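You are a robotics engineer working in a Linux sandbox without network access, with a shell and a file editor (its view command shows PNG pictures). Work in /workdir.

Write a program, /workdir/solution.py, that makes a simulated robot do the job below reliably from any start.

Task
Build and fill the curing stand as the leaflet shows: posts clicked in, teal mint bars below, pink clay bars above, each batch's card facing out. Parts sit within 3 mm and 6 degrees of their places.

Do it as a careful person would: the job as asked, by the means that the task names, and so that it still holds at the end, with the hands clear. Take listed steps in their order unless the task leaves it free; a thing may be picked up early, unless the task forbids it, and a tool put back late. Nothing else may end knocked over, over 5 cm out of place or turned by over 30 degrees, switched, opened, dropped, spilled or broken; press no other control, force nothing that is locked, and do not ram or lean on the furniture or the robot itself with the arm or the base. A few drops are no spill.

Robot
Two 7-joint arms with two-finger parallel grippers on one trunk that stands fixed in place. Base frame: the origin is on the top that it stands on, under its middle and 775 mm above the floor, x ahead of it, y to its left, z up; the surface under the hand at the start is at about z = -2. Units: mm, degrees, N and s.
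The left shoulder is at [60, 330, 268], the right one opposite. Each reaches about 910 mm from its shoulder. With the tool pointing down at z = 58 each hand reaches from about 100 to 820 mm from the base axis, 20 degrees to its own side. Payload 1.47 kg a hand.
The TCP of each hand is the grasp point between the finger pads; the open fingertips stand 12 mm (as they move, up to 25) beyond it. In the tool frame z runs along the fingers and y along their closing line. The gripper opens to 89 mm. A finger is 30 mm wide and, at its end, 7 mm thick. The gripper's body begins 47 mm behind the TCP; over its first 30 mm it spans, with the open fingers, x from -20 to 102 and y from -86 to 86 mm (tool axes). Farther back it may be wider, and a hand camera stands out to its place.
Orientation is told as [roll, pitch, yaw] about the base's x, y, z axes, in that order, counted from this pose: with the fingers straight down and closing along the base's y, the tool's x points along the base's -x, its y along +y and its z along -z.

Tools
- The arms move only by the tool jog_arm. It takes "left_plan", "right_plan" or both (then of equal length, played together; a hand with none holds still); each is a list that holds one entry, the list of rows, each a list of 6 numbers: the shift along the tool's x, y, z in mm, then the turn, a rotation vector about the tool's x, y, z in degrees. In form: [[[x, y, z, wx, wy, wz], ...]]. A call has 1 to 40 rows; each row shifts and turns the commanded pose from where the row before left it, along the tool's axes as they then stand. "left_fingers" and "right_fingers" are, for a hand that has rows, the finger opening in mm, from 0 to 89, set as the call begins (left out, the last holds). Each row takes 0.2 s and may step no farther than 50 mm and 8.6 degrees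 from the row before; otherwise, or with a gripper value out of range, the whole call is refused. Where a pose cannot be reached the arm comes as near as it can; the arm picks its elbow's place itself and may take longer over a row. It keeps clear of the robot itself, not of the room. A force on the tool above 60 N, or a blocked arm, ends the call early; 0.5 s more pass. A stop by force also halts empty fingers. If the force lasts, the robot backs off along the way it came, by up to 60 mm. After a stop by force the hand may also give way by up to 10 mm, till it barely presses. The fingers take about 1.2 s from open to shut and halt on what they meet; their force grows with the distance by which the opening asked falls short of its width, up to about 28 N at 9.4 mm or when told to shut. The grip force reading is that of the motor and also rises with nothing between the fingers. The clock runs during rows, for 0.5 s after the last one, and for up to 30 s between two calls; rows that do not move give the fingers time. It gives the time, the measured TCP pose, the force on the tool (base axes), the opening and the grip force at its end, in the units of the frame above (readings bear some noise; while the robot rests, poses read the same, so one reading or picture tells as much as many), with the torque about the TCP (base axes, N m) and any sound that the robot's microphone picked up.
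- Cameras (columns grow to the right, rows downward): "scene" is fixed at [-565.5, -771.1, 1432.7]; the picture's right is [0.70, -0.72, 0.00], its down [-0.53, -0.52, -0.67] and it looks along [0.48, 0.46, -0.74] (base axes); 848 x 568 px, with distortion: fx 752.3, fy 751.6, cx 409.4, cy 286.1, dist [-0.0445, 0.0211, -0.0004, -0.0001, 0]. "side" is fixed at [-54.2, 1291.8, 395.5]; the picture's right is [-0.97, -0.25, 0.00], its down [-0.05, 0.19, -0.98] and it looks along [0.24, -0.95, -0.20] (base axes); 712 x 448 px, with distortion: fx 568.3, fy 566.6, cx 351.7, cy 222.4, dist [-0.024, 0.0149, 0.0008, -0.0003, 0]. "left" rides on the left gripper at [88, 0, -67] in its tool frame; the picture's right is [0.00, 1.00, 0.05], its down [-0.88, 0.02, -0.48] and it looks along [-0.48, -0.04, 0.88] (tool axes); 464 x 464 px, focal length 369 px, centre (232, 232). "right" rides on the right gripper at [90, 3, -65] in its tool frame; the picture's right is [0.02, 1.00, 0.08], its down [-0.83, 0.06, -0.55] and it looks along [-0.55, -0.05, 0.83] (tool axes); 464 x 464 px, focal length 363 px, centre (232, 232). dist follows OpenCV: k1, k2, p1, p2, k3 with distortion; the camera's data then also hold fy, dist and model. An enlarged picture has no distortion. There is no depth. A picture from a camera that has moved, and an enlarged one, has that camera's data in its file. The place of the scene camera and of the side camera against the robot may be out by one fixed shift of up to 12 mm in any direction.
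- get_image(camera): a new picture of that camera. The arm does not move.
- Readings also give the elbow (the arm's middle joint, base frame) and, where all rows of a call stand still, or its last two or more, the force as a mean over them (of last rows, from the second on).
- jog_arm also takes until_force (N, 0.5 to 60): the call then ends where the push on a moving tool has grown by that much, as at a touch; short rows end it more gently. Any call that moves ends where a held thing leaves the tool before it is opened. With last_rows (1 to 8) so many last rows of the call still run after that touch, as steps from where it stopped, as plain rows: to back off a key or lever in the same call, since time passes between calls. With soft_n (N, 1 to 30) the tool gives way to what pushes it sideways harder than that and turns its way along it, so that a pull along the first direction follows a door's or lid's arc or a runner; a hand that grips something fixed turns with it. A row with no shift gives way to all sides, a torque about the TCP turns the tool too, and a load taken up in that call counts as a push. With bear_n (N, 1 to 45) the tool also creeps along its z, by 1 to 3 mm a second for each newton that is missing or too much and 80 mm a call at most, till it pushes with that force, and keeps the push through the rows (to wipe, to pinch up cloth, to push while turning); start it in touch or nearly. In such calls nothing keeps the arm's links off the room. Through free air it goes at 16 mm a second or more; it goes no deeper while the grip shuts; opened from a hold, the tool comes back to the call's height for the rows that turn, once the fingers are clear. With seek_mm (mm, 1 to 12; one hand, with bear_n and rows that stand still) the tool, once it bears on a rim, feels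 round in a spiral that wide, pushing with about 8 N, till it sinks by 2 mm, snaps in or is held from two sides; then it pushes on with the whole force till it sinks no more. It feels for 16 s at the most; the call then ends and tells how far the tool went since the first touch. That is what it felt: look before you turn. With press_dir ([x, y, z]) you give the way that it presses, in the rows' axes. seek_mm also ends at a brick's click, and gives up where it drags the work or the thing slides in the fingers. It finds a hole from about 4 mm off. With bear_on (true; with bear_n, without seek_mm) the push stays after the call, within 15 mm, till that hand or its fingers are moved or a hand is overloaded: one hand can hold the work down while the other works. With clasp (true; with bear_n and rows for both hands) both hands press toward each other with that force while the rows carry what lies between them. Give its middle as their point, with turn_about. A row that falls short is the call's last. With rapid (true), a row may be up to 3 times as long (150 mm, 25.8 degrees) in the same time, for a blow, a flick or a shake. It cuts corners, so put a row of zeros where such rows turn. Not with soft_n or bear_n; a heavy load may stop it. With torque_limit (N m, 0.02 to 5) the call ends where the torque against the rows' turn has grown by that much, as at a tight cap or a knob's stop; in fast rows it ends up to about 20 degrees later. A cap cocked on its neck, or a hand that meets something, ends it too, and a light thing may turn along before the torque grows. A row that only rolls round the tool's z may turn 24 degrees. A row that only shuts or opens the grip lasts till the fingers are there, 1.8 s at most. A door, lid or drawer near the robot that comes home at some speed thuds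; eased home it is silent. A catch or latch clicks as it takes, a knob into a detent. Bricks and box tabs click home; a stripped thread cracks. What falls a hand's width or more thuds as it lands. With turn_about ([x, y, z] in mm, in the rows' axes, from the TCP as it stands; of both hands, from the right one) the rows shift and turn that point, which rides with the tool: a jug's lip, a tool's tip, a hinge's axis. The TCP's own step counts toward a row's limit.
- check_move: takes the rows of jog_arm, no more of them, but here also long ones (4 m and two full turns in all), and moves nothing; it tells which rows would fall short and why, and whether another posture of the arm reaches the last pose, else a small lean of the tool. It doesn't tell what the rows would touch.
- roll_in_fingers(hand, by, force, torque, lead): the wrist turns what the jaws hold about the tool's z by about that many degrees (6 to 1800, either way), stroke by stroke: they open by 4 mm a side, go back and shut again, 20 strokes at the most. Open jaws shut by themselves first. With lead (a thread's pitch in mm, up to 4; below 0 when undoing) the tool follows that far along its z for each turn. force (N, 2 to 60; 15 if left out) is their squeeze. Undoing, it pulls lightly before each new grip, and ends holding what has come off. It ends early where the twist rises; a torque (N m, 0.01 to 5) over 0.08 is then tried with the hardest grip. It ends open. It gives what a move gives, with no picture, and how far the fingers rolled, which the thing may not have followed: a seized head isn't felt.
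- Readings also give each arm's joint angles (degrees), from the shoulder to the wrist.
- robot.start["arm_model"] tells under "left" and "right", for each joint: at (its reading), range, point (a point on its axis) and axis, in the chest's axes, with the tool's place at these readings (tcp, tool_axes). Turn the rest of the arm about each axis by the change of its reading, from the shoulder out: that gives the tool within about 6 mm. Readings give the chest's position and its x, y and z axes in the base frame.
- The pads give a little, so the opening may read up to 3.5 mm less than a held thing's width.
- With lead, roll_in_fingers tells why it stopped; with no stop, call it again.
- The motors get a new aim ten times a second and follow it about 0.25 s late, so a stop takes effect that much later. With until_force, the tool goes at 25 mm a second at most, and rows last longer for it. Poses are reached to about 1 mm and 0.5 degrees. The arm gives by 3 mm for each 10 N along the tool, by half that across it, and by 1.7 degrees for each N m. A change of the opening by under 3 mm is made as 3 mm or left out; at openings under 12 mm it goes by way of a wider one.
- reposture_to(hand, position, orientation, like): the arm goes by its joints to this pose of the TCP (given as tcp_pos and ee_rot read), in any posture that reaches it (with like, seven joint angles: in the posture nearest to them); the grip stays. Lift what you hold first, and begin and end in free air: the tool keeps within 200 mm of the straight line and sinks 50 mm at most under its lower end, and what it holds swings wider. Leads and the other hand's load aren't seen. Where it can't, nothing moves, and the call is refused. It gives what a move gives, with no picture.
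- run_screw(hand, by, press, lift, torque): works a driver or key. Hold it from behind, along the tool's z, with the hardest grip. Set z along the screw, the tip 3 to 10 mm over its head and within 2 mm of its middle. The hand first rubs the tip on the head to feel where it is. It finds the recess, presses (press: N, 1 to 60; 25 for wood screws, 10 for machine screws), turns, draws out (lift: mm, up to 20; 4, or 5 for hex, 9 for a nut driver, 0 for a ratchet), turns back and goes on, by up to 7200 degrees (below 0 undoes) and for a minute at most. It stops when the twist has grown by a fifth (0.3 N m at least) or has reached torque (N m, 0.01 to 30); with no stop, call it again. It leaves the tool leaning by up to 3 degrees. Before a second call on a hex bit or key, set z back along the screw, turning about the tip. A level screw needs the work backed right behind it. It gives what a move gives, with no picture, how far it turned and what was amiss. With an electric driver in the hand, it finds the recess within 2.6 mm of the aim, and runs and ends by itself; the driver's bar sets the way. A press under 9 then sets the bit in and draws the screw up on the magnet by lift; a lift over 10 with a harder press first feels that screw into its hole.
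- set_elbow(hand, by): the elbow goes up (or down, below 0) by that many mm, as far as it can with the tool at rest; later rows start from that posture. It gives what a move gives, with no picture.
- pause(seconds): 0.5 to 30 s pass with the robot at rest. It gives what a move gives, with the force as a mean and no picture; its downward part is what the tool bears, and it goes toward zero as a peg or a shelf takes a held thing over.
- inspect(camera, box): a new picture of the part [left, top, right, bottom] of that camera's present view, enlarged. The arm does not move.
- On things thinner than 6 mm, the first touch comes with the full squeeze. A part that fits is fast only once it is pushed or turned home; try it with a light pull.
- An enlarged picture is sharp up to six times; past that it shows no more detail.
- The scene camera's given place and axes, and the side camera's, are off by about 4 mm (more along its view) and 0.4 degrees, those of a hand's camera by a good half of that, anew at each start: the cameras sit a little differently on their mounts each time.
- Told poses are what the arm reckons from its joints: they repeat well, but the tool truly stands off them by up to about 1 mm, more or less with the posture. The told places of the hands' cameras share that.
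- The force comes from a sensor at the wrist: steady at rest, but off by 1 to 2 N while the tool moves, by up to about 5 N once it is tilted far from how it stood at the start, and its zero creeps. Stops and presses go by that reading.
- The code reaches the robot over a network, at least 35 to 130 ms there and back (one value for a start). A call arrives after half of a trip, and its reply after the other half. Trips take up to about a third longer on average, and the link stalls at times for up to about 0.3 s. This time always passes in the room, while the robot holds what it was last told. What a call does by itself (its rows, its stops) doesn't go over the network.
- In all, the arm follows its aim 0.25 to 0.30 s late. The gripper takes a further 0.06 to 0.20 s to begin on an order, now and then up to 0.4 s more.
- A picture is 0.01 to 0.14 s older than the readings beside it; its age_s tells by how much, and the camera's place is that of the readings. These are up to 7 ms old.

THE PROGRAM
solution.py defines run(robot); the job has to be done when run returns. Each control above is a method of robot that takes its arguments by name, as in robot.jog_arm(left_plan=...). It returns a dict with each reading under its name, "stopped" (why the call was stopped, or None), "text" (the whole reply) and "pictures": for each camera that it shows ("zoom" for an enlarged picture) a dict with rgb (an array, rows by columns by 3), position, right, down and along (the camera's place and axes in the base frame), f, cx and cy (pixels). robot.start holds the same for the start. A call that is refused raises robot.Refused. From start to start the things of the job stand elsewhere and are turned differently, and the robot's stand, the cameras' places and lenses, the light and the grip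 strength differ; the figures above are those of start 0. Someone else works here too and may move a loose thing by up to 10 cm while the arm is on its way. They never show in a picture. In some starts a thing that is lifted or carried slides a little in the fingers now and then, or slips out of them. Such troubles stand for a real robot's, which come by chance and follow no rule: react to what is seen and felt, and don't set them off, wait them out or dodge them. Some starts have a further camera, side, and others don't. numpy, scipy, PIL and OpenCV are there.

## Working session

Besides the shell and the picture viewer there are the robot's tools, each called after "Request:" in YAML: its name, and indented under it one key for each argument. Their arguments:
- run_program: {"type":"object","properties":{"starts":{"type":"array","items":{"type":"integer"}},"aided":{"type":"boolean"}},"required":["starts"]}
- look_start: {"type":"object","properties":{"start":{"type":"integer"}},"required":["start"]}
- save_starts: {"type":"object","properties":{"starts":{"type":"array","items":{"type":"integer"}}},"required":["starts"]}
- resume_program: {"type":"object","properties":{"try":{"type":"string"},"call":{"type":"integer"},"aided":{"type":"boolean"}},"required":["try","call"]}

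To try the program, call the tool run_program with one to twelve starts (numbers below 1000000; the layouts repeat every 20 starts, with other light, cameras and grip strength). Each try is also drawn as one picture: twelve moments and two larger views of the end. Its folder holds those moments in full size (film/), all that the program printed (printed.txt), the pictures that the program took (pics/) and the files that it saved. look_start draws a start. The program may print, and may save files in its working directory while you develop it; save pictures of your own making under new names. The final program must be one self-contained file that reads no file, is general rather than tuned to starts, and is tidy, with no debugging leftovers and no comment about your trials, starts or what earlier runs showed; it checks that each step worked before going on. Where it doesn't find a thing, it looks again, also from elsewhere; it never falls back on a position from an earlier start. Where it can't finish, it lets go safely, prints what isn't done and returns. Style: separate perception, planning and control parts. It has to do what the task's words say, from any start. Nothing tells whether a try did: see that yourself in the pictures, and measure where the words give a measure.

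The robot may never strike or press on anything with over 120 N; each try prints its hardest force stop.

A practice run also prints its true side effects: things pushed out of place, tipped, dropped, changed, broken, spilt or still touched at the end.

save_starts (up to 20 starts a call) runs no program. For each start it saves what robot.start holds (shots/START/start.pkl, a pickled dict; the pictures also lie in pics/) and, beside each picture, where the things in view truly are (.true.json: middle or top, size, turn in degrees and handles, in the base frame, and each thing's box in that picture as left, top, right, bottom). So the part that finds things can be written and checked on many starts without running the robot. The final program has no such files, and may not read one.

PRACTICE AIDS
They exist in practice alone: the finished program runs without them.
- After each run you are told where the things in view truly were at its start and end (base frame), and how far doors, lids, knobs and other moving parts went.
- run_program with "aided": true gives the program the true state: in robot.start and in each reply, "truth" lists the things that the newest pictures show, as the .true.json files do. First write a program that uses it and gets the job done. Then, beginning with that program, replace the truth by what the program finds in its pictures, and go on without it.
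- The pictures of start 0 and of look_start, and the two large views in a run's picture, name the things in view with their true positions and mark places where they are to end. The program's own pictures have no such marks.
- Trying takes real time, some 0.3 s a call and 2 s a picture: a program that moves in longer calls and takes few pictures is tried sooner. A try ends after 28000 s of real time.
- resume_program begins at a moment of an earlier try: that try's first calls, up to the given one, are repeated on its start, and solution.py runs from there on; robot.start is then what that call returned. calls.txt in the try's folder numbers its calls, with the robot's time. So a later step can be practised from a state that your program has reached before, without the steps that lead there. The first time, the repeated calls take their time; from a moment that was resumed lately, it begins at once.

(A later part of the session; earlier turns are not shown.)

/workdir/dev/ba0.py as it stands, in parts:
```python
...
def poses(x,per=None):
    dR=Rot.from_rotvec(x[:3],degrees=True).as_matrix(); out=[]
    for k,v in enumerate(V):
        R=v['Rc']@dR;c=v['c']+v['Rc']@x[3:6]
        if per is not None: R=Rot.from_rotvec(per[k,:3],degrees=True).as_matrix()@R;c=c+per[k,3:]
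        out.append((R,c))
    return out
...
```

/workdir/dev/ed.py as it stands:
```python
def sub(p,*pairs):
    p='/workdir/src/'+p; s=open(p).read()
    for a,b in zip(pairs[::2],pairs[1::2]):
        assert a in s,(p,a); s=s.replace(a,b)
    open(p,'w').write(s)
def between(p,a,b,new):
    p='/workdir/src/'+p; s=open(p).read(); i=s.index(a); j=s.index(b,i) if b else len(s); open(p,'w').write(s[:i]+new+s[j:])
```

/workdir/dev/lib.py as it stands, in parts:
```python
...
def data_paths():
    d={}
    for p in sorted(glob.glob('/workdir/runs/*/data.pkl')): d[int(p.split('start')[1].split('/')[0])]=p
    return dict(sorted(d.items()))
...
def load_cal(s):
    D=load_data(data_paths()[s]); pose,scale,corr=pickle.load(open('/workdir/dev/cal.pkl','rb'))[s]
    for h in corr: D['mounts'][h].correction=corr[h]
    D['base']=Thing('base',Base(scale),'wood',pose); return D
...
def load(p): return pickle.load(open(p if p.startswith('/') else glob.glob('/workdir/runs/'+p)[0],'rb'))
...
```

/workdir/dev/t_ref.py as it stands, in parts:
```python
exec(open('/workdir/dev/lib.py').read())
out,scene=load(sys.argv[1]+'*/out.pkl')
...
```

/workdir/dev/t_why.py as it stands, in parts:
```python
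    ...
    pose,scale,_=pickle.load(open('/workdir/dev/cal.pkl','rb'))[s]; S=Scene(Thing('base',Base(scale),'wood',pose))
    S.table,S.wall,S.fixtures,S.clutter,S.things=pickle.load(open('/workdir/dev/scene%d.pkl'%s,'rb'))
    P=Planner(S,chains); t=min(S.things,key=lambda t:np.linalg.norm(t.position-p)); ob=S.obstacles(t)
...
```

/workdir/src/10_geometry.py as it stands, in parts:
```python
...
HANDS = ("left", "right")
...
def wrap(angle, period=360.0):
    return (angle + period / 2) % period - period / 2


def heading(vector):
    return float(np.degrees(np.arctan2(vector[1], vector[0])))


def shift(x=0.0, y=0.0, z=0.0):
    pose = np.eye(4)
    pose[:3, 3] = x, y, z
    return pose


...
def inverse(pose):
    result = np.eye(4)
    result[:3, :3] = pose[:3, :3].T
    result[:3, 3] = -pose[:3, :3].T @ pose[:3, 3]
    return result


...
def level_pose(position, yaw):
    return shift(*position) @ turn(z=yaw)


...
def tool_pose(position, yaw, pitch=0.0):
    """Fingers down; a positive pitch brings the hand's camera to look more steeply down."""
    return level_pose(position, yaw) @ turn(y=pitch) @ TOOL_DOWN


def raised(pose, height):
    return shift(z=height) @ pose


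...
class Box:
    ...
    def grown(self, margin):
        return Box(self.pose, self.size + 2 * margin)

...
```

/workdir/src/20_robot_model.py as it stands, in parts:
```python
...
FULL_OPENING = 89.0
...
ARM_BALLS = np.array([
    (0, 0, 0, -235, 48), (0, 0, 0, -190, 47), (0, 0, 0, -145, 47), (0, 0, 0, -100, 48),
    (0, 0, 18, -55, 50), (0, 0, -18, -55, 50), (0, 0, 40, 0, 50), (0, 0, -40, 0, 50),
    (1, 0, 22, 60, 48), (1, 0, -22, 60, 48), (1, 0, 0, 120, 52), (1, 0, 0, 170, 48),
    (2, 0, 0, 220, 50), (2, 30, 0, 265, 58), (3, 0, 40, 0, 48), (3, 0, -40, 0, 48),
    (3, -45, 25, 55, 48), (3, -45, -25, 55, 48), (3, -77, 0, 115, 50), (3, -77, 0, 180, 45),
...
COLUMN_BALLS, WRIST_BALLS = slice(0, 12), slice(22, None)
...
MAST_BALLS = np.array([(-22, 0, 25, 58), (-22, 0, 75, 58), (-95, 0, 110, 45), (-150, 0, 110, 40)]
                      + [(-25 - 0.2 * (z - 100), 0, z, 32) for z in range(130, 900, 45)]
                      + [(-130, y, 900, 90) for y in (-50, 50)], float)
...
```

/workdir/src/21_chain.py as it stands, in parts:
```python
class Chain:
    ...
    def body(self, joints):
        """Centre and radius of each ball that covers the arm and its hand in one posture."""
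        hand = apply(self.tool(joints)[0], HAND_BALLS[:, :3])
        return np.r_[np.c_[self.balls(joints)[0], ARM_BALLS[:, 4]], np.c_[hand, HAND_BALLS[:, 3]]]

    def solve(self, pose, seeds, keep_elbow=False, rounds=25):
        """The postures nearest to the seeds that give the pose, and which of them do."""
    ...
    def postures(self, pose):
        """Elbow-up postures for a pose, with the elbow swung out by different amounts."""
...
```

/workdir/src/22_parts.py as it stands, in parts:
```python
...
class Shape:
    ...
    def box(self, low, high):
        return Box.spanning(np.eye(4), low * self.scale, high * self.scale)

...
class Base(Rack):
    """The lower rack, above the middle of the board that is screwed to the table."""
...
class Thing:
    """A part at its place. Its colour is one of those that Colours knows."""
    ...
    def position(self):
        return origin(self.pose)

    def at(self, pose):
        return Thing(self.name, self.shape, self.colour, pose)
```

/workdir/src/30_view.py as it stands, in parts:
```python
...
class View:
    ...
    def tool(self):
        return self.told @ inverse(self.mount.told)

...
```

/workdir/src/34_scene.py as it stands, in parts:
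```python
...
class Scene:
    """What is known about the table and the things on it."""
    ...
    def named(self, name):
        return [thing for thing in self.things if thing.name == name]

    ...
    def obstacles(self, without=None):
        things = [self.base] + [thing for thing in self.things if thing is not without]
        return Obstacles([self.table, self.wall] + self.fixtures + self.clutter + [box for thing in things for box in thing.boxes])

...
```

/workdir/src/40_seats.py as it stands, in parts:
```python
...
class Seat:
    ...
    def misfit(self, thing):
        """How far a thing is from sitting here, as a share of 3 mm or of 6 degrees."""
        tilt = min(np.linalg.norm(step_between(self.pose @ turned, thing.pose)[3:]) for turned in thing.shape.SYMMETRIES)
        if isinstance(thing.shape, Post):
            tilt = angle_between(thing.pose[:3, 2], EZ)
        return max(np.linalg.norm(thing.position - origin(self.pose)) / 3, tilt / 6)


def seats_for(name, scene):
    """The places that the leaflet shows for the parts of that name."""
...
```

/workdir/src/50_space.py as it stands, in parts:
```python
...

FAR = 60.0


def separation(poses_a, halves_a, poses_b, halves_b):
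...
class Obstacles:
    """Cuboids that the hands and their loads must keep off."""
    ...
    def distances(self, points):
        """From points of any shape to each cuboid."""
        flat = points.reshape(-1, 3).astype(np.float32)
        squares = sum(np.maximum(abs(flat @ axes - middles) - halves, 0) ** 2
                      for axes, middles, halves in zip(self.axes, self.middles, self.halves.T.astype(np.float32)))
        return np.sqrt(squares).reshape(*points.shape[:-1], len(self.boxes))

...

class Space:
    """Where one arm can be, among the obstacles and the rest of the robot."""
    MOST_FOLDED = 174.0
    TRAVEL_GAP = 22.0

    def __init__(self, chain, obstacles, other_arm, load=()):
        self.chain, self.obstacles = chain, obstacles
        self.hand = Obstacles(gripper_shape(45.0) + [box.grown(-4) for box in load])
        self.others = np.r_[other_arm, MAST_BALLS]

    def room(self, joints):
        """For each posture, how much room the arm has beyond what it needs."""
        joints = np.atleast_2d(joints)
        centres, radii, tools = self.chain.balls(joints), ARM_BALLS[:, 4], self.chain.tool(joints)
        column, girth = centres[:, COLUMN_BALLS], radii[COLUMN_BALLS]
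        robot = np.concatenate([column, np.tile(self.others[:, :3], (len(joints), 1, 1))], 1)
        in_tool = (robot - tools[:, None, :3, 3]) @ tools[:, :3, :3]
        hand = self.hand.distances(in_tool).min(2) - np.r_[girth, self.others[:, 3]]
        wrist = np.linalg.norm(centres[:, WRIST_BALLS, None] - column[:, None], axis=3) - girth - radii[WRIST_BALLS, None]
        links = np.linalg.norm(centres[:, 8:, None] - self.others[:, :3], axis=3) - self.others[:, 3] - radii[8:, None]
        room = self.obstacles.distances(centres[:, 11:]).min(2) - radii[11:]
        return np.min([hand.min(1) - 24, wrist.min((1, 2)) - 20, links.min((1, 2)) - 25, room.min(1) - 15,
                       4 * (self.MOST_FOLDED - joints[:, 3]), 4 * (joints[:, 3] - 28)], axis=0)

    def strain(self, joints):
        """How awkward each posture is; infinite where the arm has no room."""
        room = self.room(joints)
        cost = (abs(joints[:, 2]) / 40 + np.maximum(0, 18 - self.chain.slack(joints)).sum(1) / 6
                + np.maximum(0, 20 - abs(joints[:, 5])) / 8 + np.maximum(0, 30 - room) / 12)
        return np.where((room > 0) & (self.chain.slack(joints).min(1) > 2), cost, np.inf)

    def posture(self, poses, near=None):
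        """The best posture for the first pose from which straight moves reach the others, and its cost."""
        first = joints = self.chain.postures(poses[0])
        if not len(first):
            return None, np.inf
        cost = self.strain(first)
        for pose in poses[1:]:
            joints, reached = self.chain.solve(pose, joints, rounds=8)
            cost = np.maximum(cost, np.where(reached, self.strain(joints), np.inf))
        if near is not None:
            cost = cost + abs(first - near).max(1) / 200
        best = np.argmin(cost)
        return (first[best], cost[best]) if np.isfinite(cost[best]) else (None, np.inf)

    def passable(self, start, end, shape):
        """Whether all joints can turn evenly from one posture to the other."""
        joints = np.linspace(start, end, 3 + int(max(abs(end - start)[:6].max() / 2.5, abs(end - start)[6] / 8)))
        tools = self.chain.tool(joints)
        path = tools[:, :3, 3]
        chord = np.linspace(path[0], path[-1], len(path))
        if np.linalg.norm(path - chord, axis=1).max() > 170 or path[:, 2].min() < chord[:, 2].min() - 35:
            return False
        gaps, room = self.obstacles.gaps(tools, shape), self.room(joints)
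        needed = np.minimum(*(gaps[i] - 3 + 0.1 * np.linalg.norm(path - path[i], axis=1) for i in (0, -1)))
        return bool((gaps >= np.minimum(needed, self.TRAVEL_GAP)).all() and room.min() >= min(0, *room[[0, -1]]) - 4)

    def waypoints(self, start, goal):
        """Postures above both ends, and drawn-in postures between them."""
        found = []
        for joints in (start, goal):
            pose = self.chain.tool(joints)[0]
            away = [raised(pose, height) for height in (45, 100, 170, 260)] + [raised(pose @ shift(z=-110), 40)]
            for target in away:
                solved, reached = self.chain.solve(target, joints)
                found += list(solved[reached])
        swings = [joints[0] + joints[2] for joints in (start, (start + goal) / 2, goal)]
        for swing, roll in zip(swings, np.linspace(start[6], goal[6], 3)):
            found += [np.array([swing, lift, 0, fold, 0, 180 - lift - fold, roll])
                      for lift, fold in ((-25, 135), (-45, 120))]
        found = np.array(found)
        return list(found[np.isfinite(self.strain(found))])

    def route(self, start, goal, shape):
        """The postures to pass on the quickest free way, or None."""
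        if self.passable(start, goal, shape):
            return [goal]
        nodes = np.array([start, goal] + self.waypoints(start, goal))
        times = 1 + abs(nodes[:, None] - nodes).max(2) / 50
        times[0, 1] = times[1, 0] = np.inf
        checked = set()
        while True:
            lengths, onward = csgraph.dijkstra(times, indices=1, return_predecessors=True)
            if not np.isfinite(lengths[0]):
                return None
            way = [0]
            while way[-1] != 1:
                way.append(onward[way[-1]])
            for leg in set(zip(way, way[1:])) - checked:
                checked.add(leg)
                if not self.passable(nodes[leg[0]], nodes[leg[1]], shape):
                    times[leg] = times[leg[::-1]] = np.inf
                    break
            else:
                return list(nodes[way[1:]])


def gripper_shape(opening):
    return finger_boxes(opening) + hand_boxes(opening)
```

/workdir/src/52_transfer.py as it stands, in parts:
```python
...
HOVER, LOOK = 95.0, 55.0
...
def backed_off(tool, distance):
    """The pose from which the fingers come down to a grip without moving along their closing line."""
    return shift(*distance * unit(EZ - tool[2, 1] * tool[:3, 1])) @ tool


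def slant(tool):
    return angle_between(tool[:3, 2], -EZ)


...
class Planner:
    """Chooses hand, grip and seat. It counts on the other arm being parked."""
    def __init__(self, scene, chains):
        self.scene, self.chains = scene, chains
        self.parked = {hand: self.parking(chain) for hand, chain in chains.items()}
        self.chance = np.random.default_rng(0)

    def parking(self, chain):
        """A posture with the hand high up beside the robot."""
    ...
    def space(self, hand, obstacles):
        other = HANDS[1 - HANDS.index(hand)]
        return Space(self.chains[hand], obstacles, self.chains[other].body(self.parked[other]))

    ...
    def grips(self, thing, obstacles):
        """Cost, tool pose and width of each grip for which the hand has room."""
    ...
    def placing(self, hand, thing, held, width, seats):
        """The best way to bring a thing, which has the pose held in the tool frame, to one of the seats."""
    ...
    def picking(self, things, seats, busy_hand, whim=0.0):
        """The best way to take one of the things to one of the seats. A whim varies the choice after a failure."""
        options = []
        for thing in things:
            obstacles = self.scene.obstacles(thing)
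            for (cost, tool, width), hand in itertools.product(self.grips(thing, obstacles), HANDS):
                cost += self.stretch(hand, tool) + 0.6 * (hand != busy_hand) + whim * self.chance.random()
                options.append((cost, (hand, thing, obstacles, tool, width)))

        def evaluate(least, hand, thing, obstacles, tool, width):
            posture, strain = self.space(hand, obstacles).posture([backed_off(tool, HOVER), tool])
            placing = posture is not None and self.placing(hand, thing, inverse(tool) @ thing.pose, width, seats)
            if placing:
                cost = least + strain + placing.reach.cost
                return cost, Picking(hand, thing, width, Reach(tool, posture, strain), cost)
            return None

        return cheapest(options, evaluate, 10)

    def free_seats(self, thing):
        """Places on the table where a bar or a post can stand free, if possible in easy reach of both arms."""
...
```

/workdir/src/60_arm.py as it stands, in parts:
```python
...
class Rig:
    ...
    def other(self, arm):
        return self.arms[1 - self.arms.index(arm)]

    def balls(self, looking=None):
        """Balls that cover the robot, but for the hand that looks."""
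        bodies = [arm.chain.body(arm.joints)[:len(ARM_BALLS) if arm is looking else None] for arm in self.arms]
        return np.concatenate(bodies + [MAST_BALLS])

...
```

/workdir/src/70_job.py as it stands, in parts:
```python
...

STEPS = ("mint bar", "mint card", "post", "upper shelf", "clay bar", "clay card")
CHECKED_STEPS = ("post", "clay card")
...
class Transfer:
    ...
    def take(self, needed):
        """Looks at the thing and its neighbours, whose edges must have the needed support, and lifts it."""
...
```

```bash
cd /workdir && python3 - <<'EOF'
exec(open('dev/ed.py').read())
between('50_space.py','class Space:','def gripper_shape','''class Space:
    """Where one arm can be, among the obstacles and the rest of the robot, and without the postures to shun."""
    MOST_FOLDED = 174.0
    TRAVEL_GAP = 22.0

    def __init__(self, chain, obstacles, other_arm, load=(), shunned=()):
        self.chain, self.obstacles = chain, obstacles
        self.hand = Obstacles(gripper_shape(45.0) + [box.grown(-4) for box in load])
        self.others = np.r_[other_arm + [0, 0, 0, 18], MAST_BALLS]
        self.shunned = np.reshape(shunned, (-1, 7))

    def room(self, joints):
        """For each posture, how much room the arm has beyond what it needs."""
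        joints = np.atleast_2d(joints)
        centres, radii, tools = self.chain.balls(joints), ARM_BALLS[:, 4], self.chain.tool(joints)
        column, girth = centres[:, COLUMN_BALLS], radii[COLUMN_BALLS]
        robot = np.concatenate([column, np.tile(self.others[:, :3], (len(joints), 1, 1))], 1)
        in_tool = (robot - tools[:, None, :3, 3]) @ tools[:, :3, :3]
        hand = self.hand.distances(in_tool).min(2) - np.r_[girth, self.others[:, 3]]
        wrist = np.linalg.norm(centres[:, WRIST_BALLS, None] - column[:, None], axis=3) - girth - radii[WRIST_BALLS, None]
        links = np.linalg.norm(centres[:, 8:, None] - self.others[:, :3], axis=3) - self.others[:, 3] - radii[8:, None]
        room = self.obstacles.distances(centres[:, 11:]).min(2) - radii[11:]
        return np.min([hand.min(1) - 24, wrist.min((1, 2)) - 46, links.min((1, 2)) - 25, room.min(1) - 15,
                       4 * (self.MOST_FOLDED - joints[:, 3]), 4 * (joints[:, 3] - 28)], axis=0)

    def strain(self, joints):
        """How awkward each posture is; infinite where the arm has no room."""
        room, slack = self.room(joints), self.chain.slack(joints)
        cost = (abs(joints[:, 2]) / 40 + np.maximum(0, 18 - slack).sum(1) / 6 + np.maximum(0, 20 - abs(joints[:, 5])) / 8
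                + np.maximum(0, 30 - room) / 12 + 5 * (abs(joints[:, None] - self.shunned).max(2) < 15).sum(1))
        return np.where((room > 0) & (slack.min(1) > 2), cost, np.inf)

    def posture(self, poses, near=None):
        """The best posture for the first pose from which straight moves reach the others, and its cost."""
        first = joints = self.chain.postures(poses[0])
        if not len(first):
            return None, np.inf
        cost = self.strain(first)
        for pose in poses[1:]:
            joints, reached = self.chain.solve(pose, joints, rounds=8)
            cost = np.maximum(cost, np.where(reached, self.strain(joints), np.inf))
        if near is not None:
            cost = cost + abs(first - near).max(1) / 200
        best = np.argmin(cost)
        return (first[best], cost[best]) if np.isfinite(cost[best]) else (None, np.inf)

    def passable(self, start, end, shape):
        """Whether all joints can turn evenly from one posture to the other. Only near tight ends may the way be tight."""
        joints = even_turn(start, end)
        tools = self.chain.tool(joints)
        path = tools[:, :3, 3]
        gaps = self.obstacles.gaps(tools, shape)
        needed = np.minimum(*(gaps[i] - 3 + 0.1 * np.linalg.norm(path - path[i], axis=1) for i in (0, -1)))
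        if (gaps < np.minimum(needed, self.TRAVEL_GAP)).any():
            return False
        room = self.room(joints)
        return room.min() >= min(0, *room[[0, -1]]) - 4

    def roomy(self, joints, shape):
        """Those of the postures at which the arm may stop on its way."""
        return joints[np.isfinite(self.strain(joints)) & (self.obstacles.gaps(self.chain.tool(joints), shape) > 12)]

    def waypoints(self, start, goal):
        """Postures above both ends, and drawn-in postures between them."""
        found = []
        for joints in (start, goal):
            pose = self.chain.tool(joints)[0]
            away = [raised(pose, height) for height in (45, 100, 170, 260)] + [raised(pose @ shift(z=-110), 40)]
            for target in away:
                solved, reached = self.chain.solve(target, joints)
                found += list(solved[reached])
        swings = [joints[0] + joints[2] for joints in (start, (start + goal) / 2, goal)]
        for swing, roll in zip(swings, np.linspace(start[6], goal[6], 3)):
            found += [[swing, lift, 0, fold, 0, 180 - lift - fold, roll] for lift, fold in ((-25, 135), (-45, 120))]
        return np.array(found)

    def route(self, start, goal, shape):
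        """The postures to pass on a free way, or None. More and more chance postures are taken in."""
        if self.passable(start, goal, shape):
            return [goal]
        nodes, verdicts = np.r_[[start, goal], self.roomy(self.waypoints(start, goal), shape)], {(0, 1): False}
        for _ in range(5):
            way = self.quickest(nodes, shape, verdicts)
            if way:
                return list(nodes[way[1:]])
            near = nodes[np.r_[[0, 1] * 6, CHANCE.integers(len(nodes), size=12)]]
            nodes = np.r_[nodes, self.roomy(near + CHANCE.normal(size=near.shape) * [20, 20, 15, 20, 25, 25, 50], shape)]
        return None

    def quickest(self, nodes, shape, verdicts):
        """The quickest free way from the first node to the second, or None. The verdicts keep which legs are free."""
        times = 1 + abs(nodes[:, None] - nodes).max(2) / 50
        while len(verdicts) < 600:
            for leg in [leg for leg, free in verdicts.items() if not free]:
                times[leg] = times[leg[::-1]] = np.inf
            lengths, onward = csgraph.dijkstra(times, indices=1, return_predecessors=True)
            if not np.isfinite(lengths[0]):
                break
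            way = [0]
            while way[-1] != 1:
                way.append(onward[way[-1]])
            legs = [leg for leg in (tuple(sorted(pair)) for pair in zip(way, way[1:])) if leg not in verdicts]
            if not legs:
                return way
            leg = min(legs)
            verdicts[leg] = self.passable(*nodes[list(leg)], shape)
        return None


def even_turn(start, end):
    """The postures that an arm passes when all its joints turn evenly."""
    return np.linspace(start, end, 3 + int(max(abs(end - start)[:6].max() / 2.5, abs(end - start)[6] / 8)))


''')
sub('50_space.py','FAR = 60.0\n','FAR = 60.0\nCHANCE = np.random.default_rng(0)\n')
sub('52_transfer.py','''        self.parked = {hand: self.parking(chain) for hand, chain in chains.items()}
        self.chance = np.random.default_rng(0)
''','''        self.parked = {hand: self.parking(chain) for hand, chain in chains.items()}
        self.shunned = {hand: [] for hand in HANDS}
''','self.chance.random()','CHANCE.random()','''self.chains[other].body(self.parked[other]))''','''self.chains[other].body(self.parked[other]), (), self.shunned[hand])''')
EOF
grep -n "def gripper_shape" -B3 -A3 src/50_space.py; cat dev/ed.py
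cat > dev/t_plan.py <<'EOF'
exec(open('/workdir/dev/lib.py').read())
chains=CHAINS
for s in (sys.argv[1:] if sys.argv[1:] else map(str,data_paths())):
    if s.isdigit():
        s=int(s); pose,scale,_=pickle.load(open('/workdir/dev/cal.pkl','rb'))[s]; S=Scene(Thing('base',Base(scale),'wood',pose))
        S.table,S.wall,S.fixtures,S.clutter,S.things=pickle.load(open('/workdir/dev/scene%d.pkl'%s,'rb'))
    else: S=load(s)['scene']
    P=Planner(S,chains); hand='left'; msg=''; t=time.time(); J=dict(P.parked)
    def go(h,q,shape,ld=()):
        global msg
        o=HANDS[1-HANDS.index(h)]; t1=time.time()
        r=Space(chains[h],S.obstacles(),chains[o].body(J[o]),ld).route(J[h],q,shape+list(ld))
        if r is None: msg+=' NOROUTE(%s %s>%s)'%(h,J[h].round(),q.round())
        elif len(r)>3 or time.time()-t1>1.5: msg+=' R%d/%.0fs'%(len(r),time.time()-t1)
        J[h]=q
    for name in ("mint bar","mint card","post","upper shelf","clay bar","clay card"):
        seats=[x for x in seats_for(name,S) if not any(x.misfit(y)<3 for y in S.seated if y.name==name)]; loose=[x for x in S.named(name) if x not in S.seated]; msg+=' |'; n=0
        while loose and n<12:
            n+=1; goals=seats; p=P.picking(loose,goals,hand)
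            if not p and 'bar' in name: goals=P.free_seats(loose[0]); p=P.picking(loose[:1],goals,hand); msg+=' via'
            if not p: msg+=' FAIL%s'%loose[0].position.round(); loose.pop(0).pose=seats.pop(0).pose; continue
            hand=p.hand; o=HANDS[1-HANDS.index(hand)]
            if J[o] is not P.parked[o]: go(o,P.parked[o],gripper_shape(80))
            go(hand,p.reach.posture,gripper_shape(80)); held=inverse(p.reach.tool)@p.thing.pose
            q=P.placing(hand,p.thing,held,p.width,goals); S.take(p.thing)
            go(hand,q.reach.posture,gripper_shape(p.width),p.thing.at(held).boxes); p.thing.pose=q.goal; S.things.append(p.thing)
            msg+=' %s%d'%(hand[0],p.width)+(':%d>%d'%(round(slant(p.reach.tool)),round(slant(q.reach.tool))) if slant(p.reach.tool)>5 or slant(q.reach.tool)>5 else '')+('(%.0f)'%p.cost if p.cost>5 else '')
            if goals is seats: loose.remove(p.thing); seats.remove(q.seat)
    print(s,msg,'%.0fs'%(time.time()-t),flush=True)
EOF
(python3 dev/t_plan.py 0 1 2 3 4 5 6 7 8 9 > /tmp/a.txt 2>&1 &  python3 dev/t_plan.py 10 11 12 13 14 15 16 17 18 19 34 > /tmp/b.txt 2>&1; wait); cat /tmp/a.txt /tmp/b.txt
```

```text
158-    return np.linspace(start, end, 3 + int(max(abs(end - start)[:6].max() / 2.5, abs(end - start)[6] / 8)))
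159-
160-
161:def gripper_shape(opening):
162-    return finger_boxes(opening) + hand_boxes(opening)
163-
164-
def sub(p,*pairs):
    p='/workdir/src/'+p; s=open(p).read()
    for a,b in zip(pairs[::2],pairs[1::2]):
        assert a in s,(p,a); s=s.replace(a,b)
    open(p,'w').write(s)
def between(p,a,b,new):
    p='/workdir/src/'+p; s=open(p).read(); i=s.index(a); j=s.index(b,i) if b else len(s); open(p,'w').write(s[:i]+new+s[j:])
0  | r22 r62:10>10 r62:20>20(6) r62:10>10 l62:30>30(10) via r22:30>30(8) l62(6) | l1 | l14 l14 r14 r14 | r35 | r62 l22 l62 l22 l62:30>30(10) via l22:20>20(6) l62 | r1 16s
1  | l25 l71 r25:10>10 r25:20>20(8) r71:20>20(10) l71:30>30(10) | l2 | l16 l16 r16 r16 | r24 | r25 l25 l71 l71:10>10 r71:10>10 r71:10>10 | r2 7s
2  | l25 l70:10>10 l70:10>10 r25 r70:10>10 l70:20>20(11) | l2 | l16 l16 r16 r16 | r24 | r70 r70 r70 l70 l70 r25:20>20(10) | r2 7s
3  | l23 r23 r66 r66 r23:10>10 r23:20>20(6) | r2 | r15 r15 r15 l15 | FAIL[ 188. -231.  -10.] | l66 r66 r23 r66 r66 r66 | r2 6s
4  | l60 l21 r60 l60 l60 via r21:20>20(7) l60(5) | l1 | l13 l13 l13 l13 | l20 | l21 l60 l60 l60 r21 l60:20>20(6) | l1 10s
5  | l64 l23 l23 l64 l64:20>20(7) l64:20>21(9) | l1 | l14 l14 l14 r14 | r36(6) | l23 l64 r23 r23:10>10 r64:20>20(10) l64:30>30(10) | l1 7s
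6  | l22 r22 l63:10>10(5) l22:30>30(6) l63:30>30(11) l63:20>20(8) | l1 | l14 l14 r14 r14 | r36 | r22 r63 r22 r22:10>10 r63:20>20(10) r63 | r1 7s
7  | l24 l69 l69 r24 r69 l69:10>10 | l2 | l15 l15 r15 r15 | r39 | r24 r69 l24 l69:10>10 l69 l24:30>30(10) | r2 5s
8  | l26 l73 l73:10>10 r73:10>10(6) r26:10>10(7) l73 | l2 | l16 l16 r16 r16:10>11 | r25 | r26 r73 l73 l73 l73:20>20(9) NOROUTE(left [ 52.  46.  30.  87. -89.  87. 128.]>[  50.   -9.    0.  125.  -24.   51. -116.]) l26:66>24(15) | r2 6s
9  | l26 l73 l73 l26:20>20(7) r73:20>20(9) r26 | l2 | l16 l16 r16 r16 | r41:10>10(5) | r73 r73 r26 r73 r26 r73 | r2 5s
10  | l25 r25 r72 r25:20>20(7) r72:10>10(5) r25:10>10(10) | l2 | l16 l16 r16 r16 | r24 | l72 l72:10>10 l72 l72:10>10 l25:20>20(8) r72:20>20(5) | r2 7s
11  | l25 l71 l71 l71 l25 l25:10>10(9) | l2 | l16 l16 l16 r16 | l40 | l25 l71 l71 r25 r71:10>10 l25:10>10(9) | r2 6s
12  | l23 l65 r65 r65 r65 l65 | l1 | l14 l14 r14 r14 | r37 | r23 l65 l65 r23:10>10(7) r65:10>10 r65:20>20 | r1 6s
13  | l67 r24 r67 l67 l67(6) r67:20>20(6) | l2:20>20(18) | l15 l15 r15 r15 | r23 | r24 r24 r67 l67 l24:20>20(9) r24 | r2 6s
14  | l24 l24 l69 r69(6) via R4/0s r69:30>60(14) r24:30>30(12) via l69:20>70(11) l69:30>30(11) | l2 | l15 l15 l15 r15 | r23 | r24 r69 r24 l24:10>10 l69:20>20 l69:30>30(11) | l2 12s
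15  | l24 r69 r24 r69 l69 l69 | l2 | l15 l15 r15 r15 | r23 | r69 l69 l69 l69(6) r69:30>30(9) r24:20>20(12) | r2 7s
16  | r25 r72 l25(5) l25:20>20(8) r72 via FAIL[ 834. -255.   25.] | l2:20>20(17) | l16 l16 r16 r16 | r41 | r72 r72 l72 r72:10>10 r72:30>30(7) l72:20>20(11) | r2:10>9(7) 8s
17  | l24 l69 l69 l69 l69 r69(6) | l2 | l15 l15 r15 r15 | r39 | r69 l69 l69 l69 r69 r69:20>20(11) | r2 6s
18  | l24 r24 r24 r69(5) r24:10>10(8) l69:30>30(13) | l2 | l15 l15 r15 r15 | r23 | r69 r69 l69 r24:10>10 r24 r69:10>10(7) | r2 6s
19  | r24 r69 r69 r24 r69 r69 | r2 | r15 r15 r15 l15 | r23 | r69 r69 l24 r24:10>10(6) r69:10>10 r24:10>10(9) | r2 6s
34  | l24 l69 l24 l69 r69(5) via l69:42>48(12) l24:30>30(13) | l2 | l15 l15 l15 r15 | r23 | r24 r69 r24 l69:10>10 l69:20>20 l69:30>30(11) | l2 10s
```

```bash
cd /workdir && python3 - <<'EOF'
exec(open('dev/ed.py').read())
sub('50_space.py','''        self.others = np.r_[other_arm + [0, 0, 0, 18], MAST_BALLS]''','''        self.others = np.r_[other_arm + [0, 0, 0, 5], MAST_BALLS]''',
'''        return np.min([hand.min(1) - 24, wrist.min((1, 2)) - 46, links.min((1, 2)) - 25, room.min(1) - 15,
                       4 * (self.MOST_FOLDED - joints[:, 3]), 4 * (joints[:, 3] - 28)], axis=0)''',
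'''        # The robot keeps its own distance between links, so the first 20 mm of that room are doubtful.
        apart = np.interp(np.minimum(wrist.min((1, 2)), links.min((1, 2))) - 26, [-200, 0, 20, 200], [-200, 0, 4, 184])
        return np.min([hand.min(1) - 24, apart, room.min(1) - 15,
                       4 * (self.MOST_FOLDED - joints[:, 3]), 4 * (joints[:, 3] - 28)], axis=0)''',
'''np.maximum(0, 30 - room) / 12 + 5''','''np.interp(room, [0, 4, 30], [8, 2.2, 0]) + 5''')
EOF
cat dev/t_why.py; python3 dev/t_plan.py 0 3 8 16 13
```

```text
exec(open('/workdir/dev/lib.py').read())
st=pickle.load(open('/workdir/shots/0/start.pkl','rb')); chains={h:Chain(st['arm_model'][h],np.array(st['chest position'])) for h in HANDS}
for s,p in ((13,(200,272,0)),(16,(834,-255,25))):
    pose,scale,_=pickle.load(open('/workdir/dev/cal.pkl','rb'))[s]; S=Scene(Thing('base',Base(scale),'wood',pose))
    S.table,S.wall,S.fixtures,S.clutter,S.things=pickle.load(open('/workdir/dev/scene%d.pkl'%s,'rb'))
    P=Planner(S,chains); t=min(S.things,key=lambda t:np.linalg.norm(t.position-p)); ob=S.obstacles(t)
    print(t.name,heading(t.pose[:3,0]),apply(inverse(S.ground),t.position),[(o.name,o.position.round()) for o in S.things if 0<np.linalg.norm(o.position-t.position)<160])
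    G=sorted(P.grips(t,ob),key=lambda g:g[0]); print(len(G))
    for c,tool,w in G:
      for h in HANDS:
        q=chains[h].postures(tool)
        if s==16 and len(q): print(round(c,1),round(w),round(slant(tool)),round(heading(tool[:3,2])),h,round(P.stretch(h,tool),1),q[0].round(),P.space(h,ob).room(q).round(),len(chains[h].postures(backed_off(tool,HOVER))))
        if s==13 and P.space(h,ob).posture([backed_off(tool,HOVER),tool])[0] is not None:
            T=seats_for(t.name,S)[0].pose@inverse(t.pose)@tool; ob2=Obstacles([b for x in seats_for('mint bar',S) for b in Thing('',Bar(scale),'',x.pose).boxes])
            print(h,round(slant(tool)),origin(T).round(),P.stretch(h,T),P.space(h,ob).posture([backed_off(T,HOVER),T])[1],[ob2.gaps(T,[b])[0].round(1) for b in finger_boxes(6)+hand_boxes(6)])
0  | r22 r62(10) r62:20>20(5) r62:10>10 l22:20>20(15) via r22:30>30(8) l62(7) | l1 | l14 l14 r14 r14 | r35 | r62 l22 l62 l22 l62:20>20(16) via l22:20>20(6) l62 | r1 13s
3  | l23 r23 r66 r66 r23:10>10(13) r23 | r2 | r15 r15 r15 l15 | l22(12) | l66 r66 r23 r66 r66 r66 | r2 6s
8  | l26 l73 l73:10>10 r73:10>10(6) r26:10>10(6) l73 | l2 | l16 l16 r16 r16:10>11 | r25 | r26 r73 l73 l73 r73:20>20(15) l26:66>24(17) | r2 6s
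16  | r25 r72 l25(8) l25:20>20(8) r72 via FAIL[ 834. -255.   25.] | r2:10>10(15) | r16 l16 r16 r16 | r41 | r72 l25 l72:10>10 r72:10>10 r72:30>30(7) l72:20>20(17) | r2:10>9(7) 7s
13  | l67 r24 r67 l67(5) l67(6) r67:20>20(6) | l2:20>20(20) | l15 l15 r15 r15 | r23 | r24 r24 r67 l67 l24:20>20(9) r24 | r2 6s
```

```bash
cd /workdir && cat > dev/t_why.py <<'EOF'
exec(open('/workdir/dev/lib.py').read())
chains=CHAINS
np.set_printoptions(precision=0,suppress=True,linewidth=220)
def parts(self,joints):
    joints = np.atleast_2d(joints)
    centres, radii, tools = self.chain.balls(joints), ARM_BALLS[:, 4], self.chain.tool(joints)
    column, girth = centres[:, COLUMN_BALLS], radii[COLUMN_BALLS]
    robot = np.concatenate([column, np.tile(self.others[:, :3], (len(joints), 1, 1))], 1)
    in_tool = (robot - tools[:, None, :3, 3]) @ tools[:, :3, :3]
    hand = self.hand.distances(in_tool) - np.r_[girth, self.others[:, 3]][:,None]
    wrist = np.linalg.norm(centres[:, WRIST_BALLS, None] - column[:, None], axis=3) - girth - radii[WRIST_BALLS, None]
    links = np.linalg.norm(centres[:, 8:, None] - self.others[:, :3], axis=3) - self.others[:, 3] - radii[8:, None]
    room = self.obstacles.distances(centres[:, 11:]).min(2) - radii[11:]
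    return 'hand %.0f wrist %.0f links %.0f room %.0f'%(hand.min(), wrist.min(), links.min(), room.min())
def scene(s):
    if not s.isdigit(): return load(s)['scene']
    s=int(s); pose,scale,_=pickle.load(open('/workdir/dev/cal.pkl','rb'))[s]; S=Scene(Thing('base',Base(scale),'wood',pose))
    S.table,S.wall,S.fixtures,S.clutter,S.things=pickle.load(open('/workdir/dev/scene%d.pkl'%s,'rb')); return S
if __name__=='__main__':
    S=scene(sys.argv[1]); p=[float(sys.argv[2]),float(sys.argv[3]),20]
    P=Planner(S,chains); t=min(S.things,key=lambda t:np.linalg.norm(t.position-p)); ob=S.obstacles(t)
    print(t.name,t.position,heading(t.pose[:3,0]),S.base.position,heading(S.base.pose[:3,0]),[(o.name,o.position.round()) for o in S.things if 0<np.linalg.norm(o.position-t.position)<160])
    G=sorted(P.grips(t,ob),key=lambda g:g[0]); print(len(G),P.parked)
    for c,tool,w in G[:int(sys.argv[4])]:
      for h in HANDS:
        q=chains[h].postures(tool); sp=P.space(h,ob)
        if len(q):
            i=np.argmax(sp.room(q)); pl=P.placing(h,t,inverse(tool)@t.pose,w,seats_for(t.name,S))
            print('%.1f w%d slant %d head %d x %d'%(c,w,slant(tool),heading(tool[:3,2]),heading(tool[:3,0])),h,q[i],parts(sp,q[i]),'cost %.1f'%sp.posture([backed_off(tool,HOVER),tool])[1], pl and ('place %.1f'%pl.reach.cost,pl.reach.posture,parts(sp,pl.reach.posture)))
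EOF
python3 dev/t_why.py 16 195 238 10; python3 dev/t_why.py 13 200 272 10;  python3 dev/t_why.py 16 834 -255 400 | head -30
```

```text
mint card [197. 239.  -1.] -45.38576299792636 [484. -69.  10.] -45.46636809522924 [('mint bar', array([148., 194.,  24.])), ('clay bar', array([253., 133.,  24.])), ('post', array([294., 207., 103.]))]
26 {'left': array([-105.,  -45.,    0.,  122.,    0.,  103.,   -0.]), 'right': array([-105.,  -45.,    0.,  122.,    0.,  103.,    0.])}
0.1 w2 slant 1 head 44 x 134 right [ 23.  67.  75.  97. -70.  73. -20.] hand -2 wrist 326 links 22 room 105 cost inf ('place 0.0', array([  30.,    0.,    0.,  128.,    0.,   52., -104.]), 'hand 315 wrist 277 links 252 room 249')
0.7 w2 slant 1 head 44 x -45 right [ 23.  67.  75.  97. -70.  73. 160.] hand 49 wrist 326 links 22 room 105 cost inf ('place 0.0', array([ 30.,   0.,   0., 128.,   0.,  52.,  76.]), 'hand 330 wrist 277 links 252 room 249')
0.7 w2 slant 10 head 124 x 134 left [  95.  -83.  -75.  173.  -69.   94. -137.] hand 18 wrist 18 links 252 room 84 cost inf ('place 3.2', array([  15.,   45.,   50.,   77.,  -30.,   83., -160.]), 'hand 270 wrist 363 links 208 room 233')
0.7 w2 slant 10 head 124 x 134 right [ 16.  67.  75. 103. -68.  61. -23.] hand 13 wrist 315 links 63 room 86 cost inf ('place 0.7', array([  26.,    3.,    0.,  124.,   11.,   57., -116.]), 'hand 330 wrist 283 links 252 room 244')
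0.7 w2 slant 10 head -34 x 134 right [ 32.  69.  75.  89. -73.  85. -18.] hand -21 wrist 339 links -18 room 125 cost inf ('place 0.7', array([ 35.,  -1.,   0., 130., -13.,  50., -92.]), 'hand 308 wrist 266 links 250 room 253')
0.7 w2 slant 10 head -34 x -45 right [ 43.  50.  50.  91. -50.  68. 154.] hand 28 wrist 339 links -18 room 125 cost inf ('place 0.7', array([ 35.,  -1.,   0., 130., -13.,  50.,  88.]), 'hand 326 wrist 266 links 250 room 253')
1.3 w2 slant 10 head 124 x -45 left [ 95. -83. -75. 173. -69.  94.  43.] hand 71 wrist 18 links 252 room 84 cost inf ('place 1.5', array([48., 34.,  0., 78.,  0., 77.,  2.]), 'hand 270 wrist 368 links 181 room 244')
1.3 w2 slant 10 head 124 x -45 right [ 30.  44.  50. 106. -37.  42. 142.] hand 71 wrist 315 links 63 room 86 cost 8.9 ('place 0.7', array([ 26.,   3.,   0., 124.,  11.,  57.,  64.]), 'hand 333 wrist 283 links 252 room 244')
1.6 w2 slant 1 head 44 x 134 right [ 23.  67.  75.  97. -69.  73. -20.] hand -2 wrist 327 links 21 room 108 cost inf ('place 0.0', array([  30.,    0.,    0.,  127.,    0.,   53., -104.]), 'hand 314 wrist 278 links 253 room 253')
1.7 w2 slant 20 head -40 x 133 right [ 41.  72.  75.  79. -77.  98. -18.] hand -30 wrist 353 links -45 room 132 cost inf ('place 1.7', array([ 39.,  -1.,   0., 131., -26.,  51., -79.]), 'hand 307 wrist 258 links 233 room 254')
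1.7 w2 slant 20 head -40 x -46 right [ 41.  72.  75.  79. -77.  98. 162.] hand 11 wrist 353 links -45 room 132 cost inf ('place 1.7', array([ 39.,  -1.,   0., 131., -26.,  51., 101.]), 'hand 320 wrist 258 links 233 room 254')
2.2 w2 slant 1 head 44 x -45 right [ 23.  67.  75.  97. -69.  73. 160.] hand 47 wrist 327 links 21 room 108 cost inf ('place 0.0', array([ 30.,   0.,   0., 127.,   0.,  53.,  76.]), 'hand 330 wrist 278 links 253 room 253')
mint card [200. 272.  -0.] -46.41454371462849 [457. -17.  11.] -46.76122137553483 [('post', array([298., 227., 112.]))]
32 {'left': array([-105.,  -45.,    0.,  122.,    0.,  103.,   -0.]), 'right': array([-105.,  -45.,    0.,  122.,    0.,  103.,    0.])}
0.0 w2 slant 0 head -136 x 133 right [ 65.  41.  15.  89. -12.  52. -49.] hand -4 wrist 350 links 2 room 102 cost inf ('place 0.1', array([ 38.,   2.,   0., 125.,  -0.,  53., -95.]), 'hand 265 wrist 284 links 233 room 269')
0.7 w2 slant 10 head -47 x 133 right [ 40.  73.  75.  75. -73.  90. -23.] hand -11 wrist 359 links -17 room 125 cost inf ('place 0.7', array([ 42.,   2.,   0., 126., -13.,  53., -83.]), 'hand 260 wrist 278 links 207 room 264')
1.0 w2 slant 10 head 134 x 133 left [  83.  -93.  -75.  175.  -70.  103. -148.] hand 10 wrist 9 links 283 room 34 cost inf ('place 3.1', array([  -7.,   48.,   75.,   94.,  -43.,   85., -152.]), 'hand 257 wrist 336 links 218 room 200')
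1.0 w2 slant 10 head 134 x 133 right [ 74.  36.   0.  97.  13.  43. -68.] hand 6 wrist 338 links 21 room 79 cost inf ('place 0.7', array([  33.,    3.,    0.,  124.,   12.,   56., -107.]), 'hand 278 wrist 284 links 252 room 263')
1.3 w2 slant 20 head -46 x 133 right [ 50.  76.  75.  63. -79. 102. -24.] hand -12 wrist 372 links -57 room 101 cost inf ('place 1.4', array([ 47.,   3.,   0., 125., -24.,  56., -71.]), 'hand 259 wrist 275 links 182 room 237')
1.5 w2 slant 0 head -136 x 133 right [ 65.  40.  15.  89. -12.  52. -50.] hand -5 wrist 351 links 0 room 105 cost inf ('place 0.1', array([ 38.,   1.,   0., 125.,  -0.,  54., -95.]), 'hand 263 wrist 285 links 232 room 273')
1.5 w2 slant 0 head -136 x -46 right [ 41.  53.  50.  87. -44.  62. 147.] hand 30 wrist 347 links 16 room 102 cost inf ('place 0.1', array([ 38.,   2.,   0., 125.,  -0.,  53.,  85.]), 'hand 306 wrist 284 links 233 room 269')
1.8 w2 slant 10 head -47 x -46 right [ 40.  73.  75.  75. -73.  90. 157.] hand 9 wrist 359 links -17 room 125 cost inf ('place 0.7', array([ 42.,   2.,   0., 126., -13.,  53.,  97.]), 'hand 285 wrist 278 links 207 room 264')
2.0 w2 slant 30 head -46 x 133 right [ 63.  81.  75.  45. -87. 113. -30.] hand -32 wrist 384 links -87 room 66 cost inf ('place 2.6', array([ 52.,   5.,   0., 124., -35.,  61., -61.]), 'hand 251 wrist 276 links 158 room 208')
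2.0 w2 slant 30 head -46 x -46 right [ 63.  81.  75.  45. -87. 113. 150.] hand -32 wrist 384 links -87 room 66 cost inf ('place 2.6', array([ 52.,   5.,   0., 124., -35.,  61., 119.]), 'hand 251 wrist 276 links 158 room 208')
2.1 w2 slant 20 head -46 x -46 right [ 50.  76.  75.  63. -79. 102. 156.] hand -10 wrist 372 links -57 room 101 cost inf ('place 1.4', array([ 47.,   3.,   0., 125., -24.,  56., 109.]), 'hand 264 wrist 275 links 182 room 237')
mint bar [ 834. -255.   25.] 143.73144275258795 [484. -69.  10.] -45.46636809522924 [('post', array([ 757., -263.,  105.])), ('post', array([ 716., -234.,  103.])), ('clay card', array([ 786., -362.,   -0.]))]
125 {'left': array([-105.,  -45.,    0.,  122.,    0.,  103.,   -0.]), 'right': array([-105.,  -45.,    0.,  122.,    0.,  103.,    0.])}
```

```bash
cd /workdir && grep -E "TAKE|SCENE" runs/014_start16/printed.txt | head -12; python3 dev/t_why.py 16 834 -255 400 | wc -l; python3 - <<'EOF'
import json,glob
for f in sorted(glob.glob('/workdir/shots/16/pics/*scene*.true.json')):
    for t in json.load(open(f)) if isinstance(json.load(open(f)),list) else json.load(open(f))['things']: print(t['name'],t.get('centre'),t.get('turn'),t.get('yaw'))
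EOF
```

```text
SCENE [1.033, 1.033, 1.026] [484.1 -68.5  10.3] [array([-0.2, -1.2,  2.1,  0.1,  0.1, -0. ]), array([ 0.7,  0.4, -3.1, -0. ,  0.1, -0.1])] 11 real 141
TAKE mint bar right [118. -76.  23.] w26 slant 0 cost 2.5 call 89 t 101.0 real 141
TAKE mint bar right [ 586. -419.   25.] w72 slant 0 cost 0.7 call 104 t 154.5 real 175
TAKE mint bar right [77. 71. 23.] w26 slant 0 cost 2.7 call 130 t 190.9 real 203
TAKE mint bar right [ 649. -529.   25.] w72 slant 0 cost 1.1 call 147 t 223.9 real 232
TAKE mint bar right [147. 194.  23.] w72 slant 20 cost 6.7 call 162 t 253.0 real 255
TAKE post right [ 757. -263.  103.] w17 slant 10 cost 2.8 call 180 t 287.1 real 283
TAKE post right [ 756. -264.  110.] w17 slant 0 cost 2.8 call 199 t 320.7 real 311
TAKE post right [ 757. -266.  108.] w17 slant 10 cost 2.8 call 218 t 350.8 real 333
TAKE mint bar right [ 834. -255.   25.] w72 slant 20 cost 5.4 call 286 t 587.0 real 532
TAKE mint card right [195. 238.  -0.] w2 slant 10 cost 9.7 call 303 t 620.8 real 557
TAKE mint card right [195. 238.  -0.] w2 slant 10 cost 9.7 call 310 t 627.9 real 562
2
upper shelf [293.0, -249.0, 6.0] None 123.0
mint soap bar [117.0, -75.0, 23.0] None 34.0
mint soap bar [586.0, -420.0, 23.0] None 95.0
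mint soap bar [834.0, -255.0, 23.0] None 144.0
mint soap bar [77.0, 72.0, 23.0] None -46.0
mint soap bar [147.0, 194.0, 23.0] None 0.0
mint soap bar [649.0, -530.0, 23.0] None -175.0
mint card [196.0, 239.0, 21.0] None -45.0
clay soap bar [465.0, -182.0, 23.0] None 30.0
clay soap bar [303.0, 391.0, 23.0] None 128.0
clay soap bar [19.0, 155.0, 23.0] None -101.0
clay soap bar [593.0, -288.0, 23.0] None 122.0
clay soap bar [253.0, 133.0, 23.0] None 101.0
clay soap bar [510.0, -356.0, 23.0] None -122.0
clay card [786.0, -361.0, 21.0] None -45.0
shelf post [344.0, 156.0, 61.0] None -45.0
```

View /workdir/runs/014_start16/film.png

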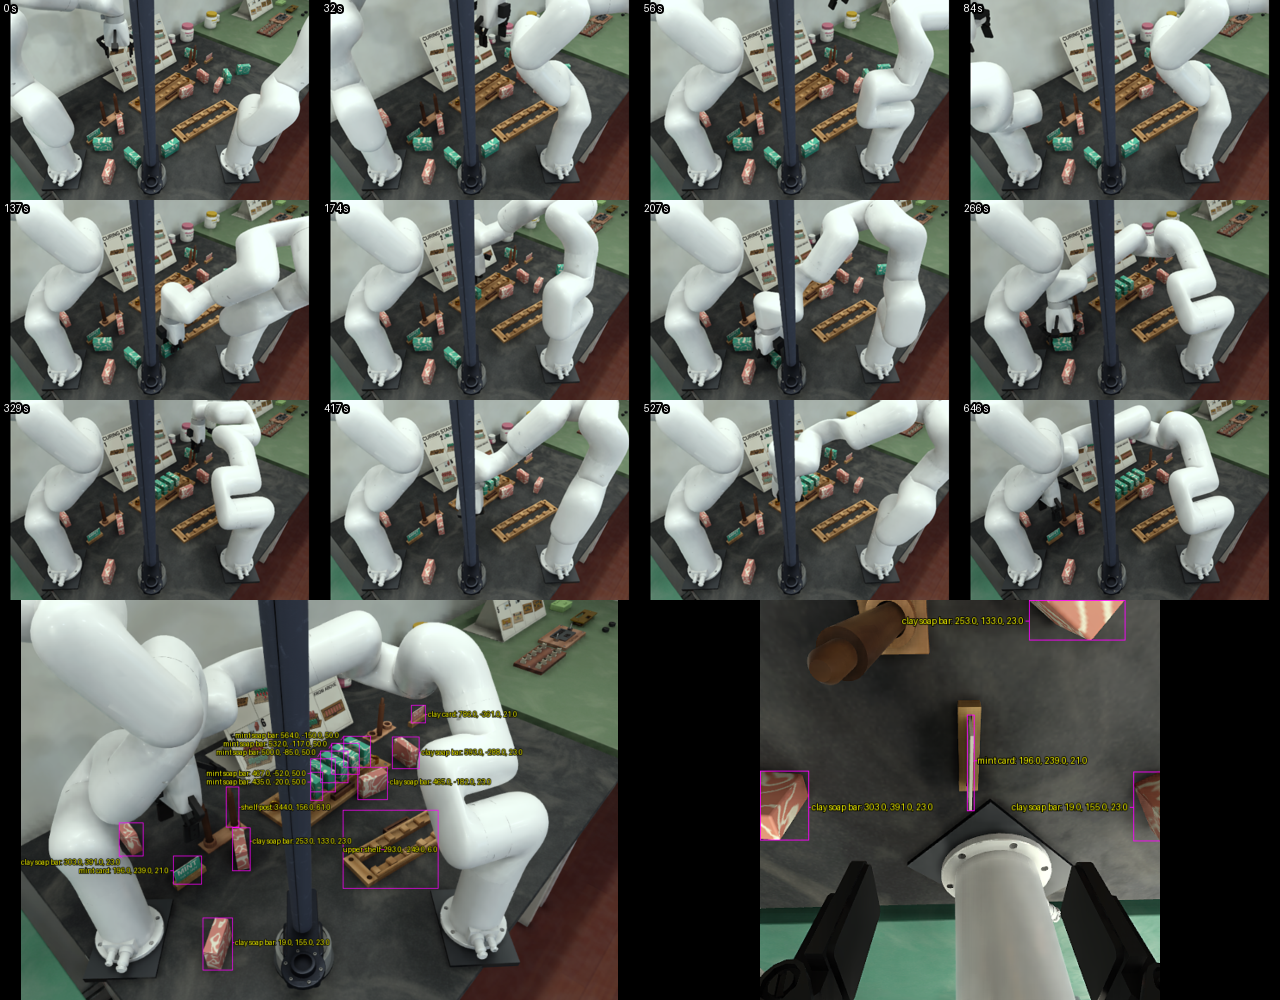

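```bash
cd /workdir && python3 - <<'EOF'
exec(open('dev/ed.py').read())
between('52_transfer.py','    def parking(','    def space(','''    def parking(self, chain):
        """A posture with the hand high up beside the robot, and the elbow out of the other arm's way."""
        space, side = Space(chain, self.scene.obstacles(), np.zeros((0, 4))), np.sign(chain.shoulder[1])
        options = []
        for out, swing, yaw in itertools.product((400, 310, 220), side * np.array([105, 80, 130, 155]), (180, 90, -90)):
            pose = level_pose(chain.shoulder * [1, 1, 0], swing) @ tool_pose([out, 0, 380], yaw)
            posture, strain = space.posture([pose])
            options.append((strain - out / 100 - space.obstacles.gaps(pose, gripper_shape(FULL_OPENING))[0], posture))
        return min(options, key=lambda option: option[0])[1]

''')
EOF
cat > /tmp/q.py <<'EOF'
__name__='x'
exec(open('/workdir/dev/t_why.py').read())
S=scene('16'); P=Planner(S,chains); t=min(S.things,key=lambda t:np.linalg.norm(t.position-[834,-255,20])); ob=S.obstacles(t); print(P.parked)
seen=set(); ch=chains['right']; sp=P.space('right',ob)
for c,tool,w in sorted(P.grips(t,ob),key=lambda g:g[0]):
    k=(round(w),round(slant(tool)),round(heading(tool[:3,2])/10),round(heading(tool[:3,1])/10))
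    if k in seen: continue
    seen.add(k); rng=np.random.default_rng(0)
    seeds=np.array([5,55,0,50,0,80,0])+rng.normal(size=(30,7))*[10,10,30,10,30,20,100]
    q,ok=ch.solve(tool,seeds,rounds=60); q[:,::2]=wrap(q[:,::2]); q=q[ok&(ch.slack(q).min(1)>2)]
    print('%.1f'%c,k,len(ch.postures(tool)),len(q),q[np.argmax(q[:,3])] if len(q) else '')
EOF
python3 /tmp/q.py
```

```text
{'left': array([-105.,  -14.,    0.,  107.,    0.,   87.,    0.]), 'right': array([-105.,  -14.,    0.,  107.,    0.,   87.,    0.])}
0.7 (72, 10, 14, -13) 0 0 
0.7 (26, 10, -11, -4) 0 0 
0.9 (26, 2, -4, -4) 0 0 
0.9 (26, 10, -11, 14) 0 0 
1.0 (72, 10, 14, 5) 0 0 
1.1 (72, 1, 5, -13) 0 0 
1.2 (72, 1, 5, 5) 0 0 
1.3 (72, 20, 14, -13) 0 0 
1.3 (26, 20, -12, 14) 0 0 
1.4 (26, 20, -12, -4) 0 0 
1.7 (72, 20, 14, 5) 0 0 
1.9 (26, 2, -4, 14) 0 0 
2.0 (72, 30, 14, -13) 0 0 
2.0 (72, 30, 14, 5) 0 0 
2.8 (72, 42, 14, 5) 0 0 
3.0 (26, 30, -12, 14) 0 0 
3.0 (26, 30, -12, -4) 0 0 
3.2 (72, 10, -3, -13) 0 0 
3.7 (26, 10, 4, -4) 0 0 
3.7 (72, 55, 14, 5) 0 0 
3.8 (26, 10, 4, 14) 0 0 
4.2 (72, 42, 14, -13) 0 0 
4.2 (72, 10, -3, 5) 0 0 
4.5 (26, 42, -12, 14) 0 0 
4.5 (26, 42, -12, -4) 0 0 
5.0 (72, 66, 14, 5) 0 0 
6.1 (26, 20, 5, -4) 0 0 
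7.1 (26, 55, -12, 14) 0 0 
7.9 (26, 66, -13, 14) 0 0 
```

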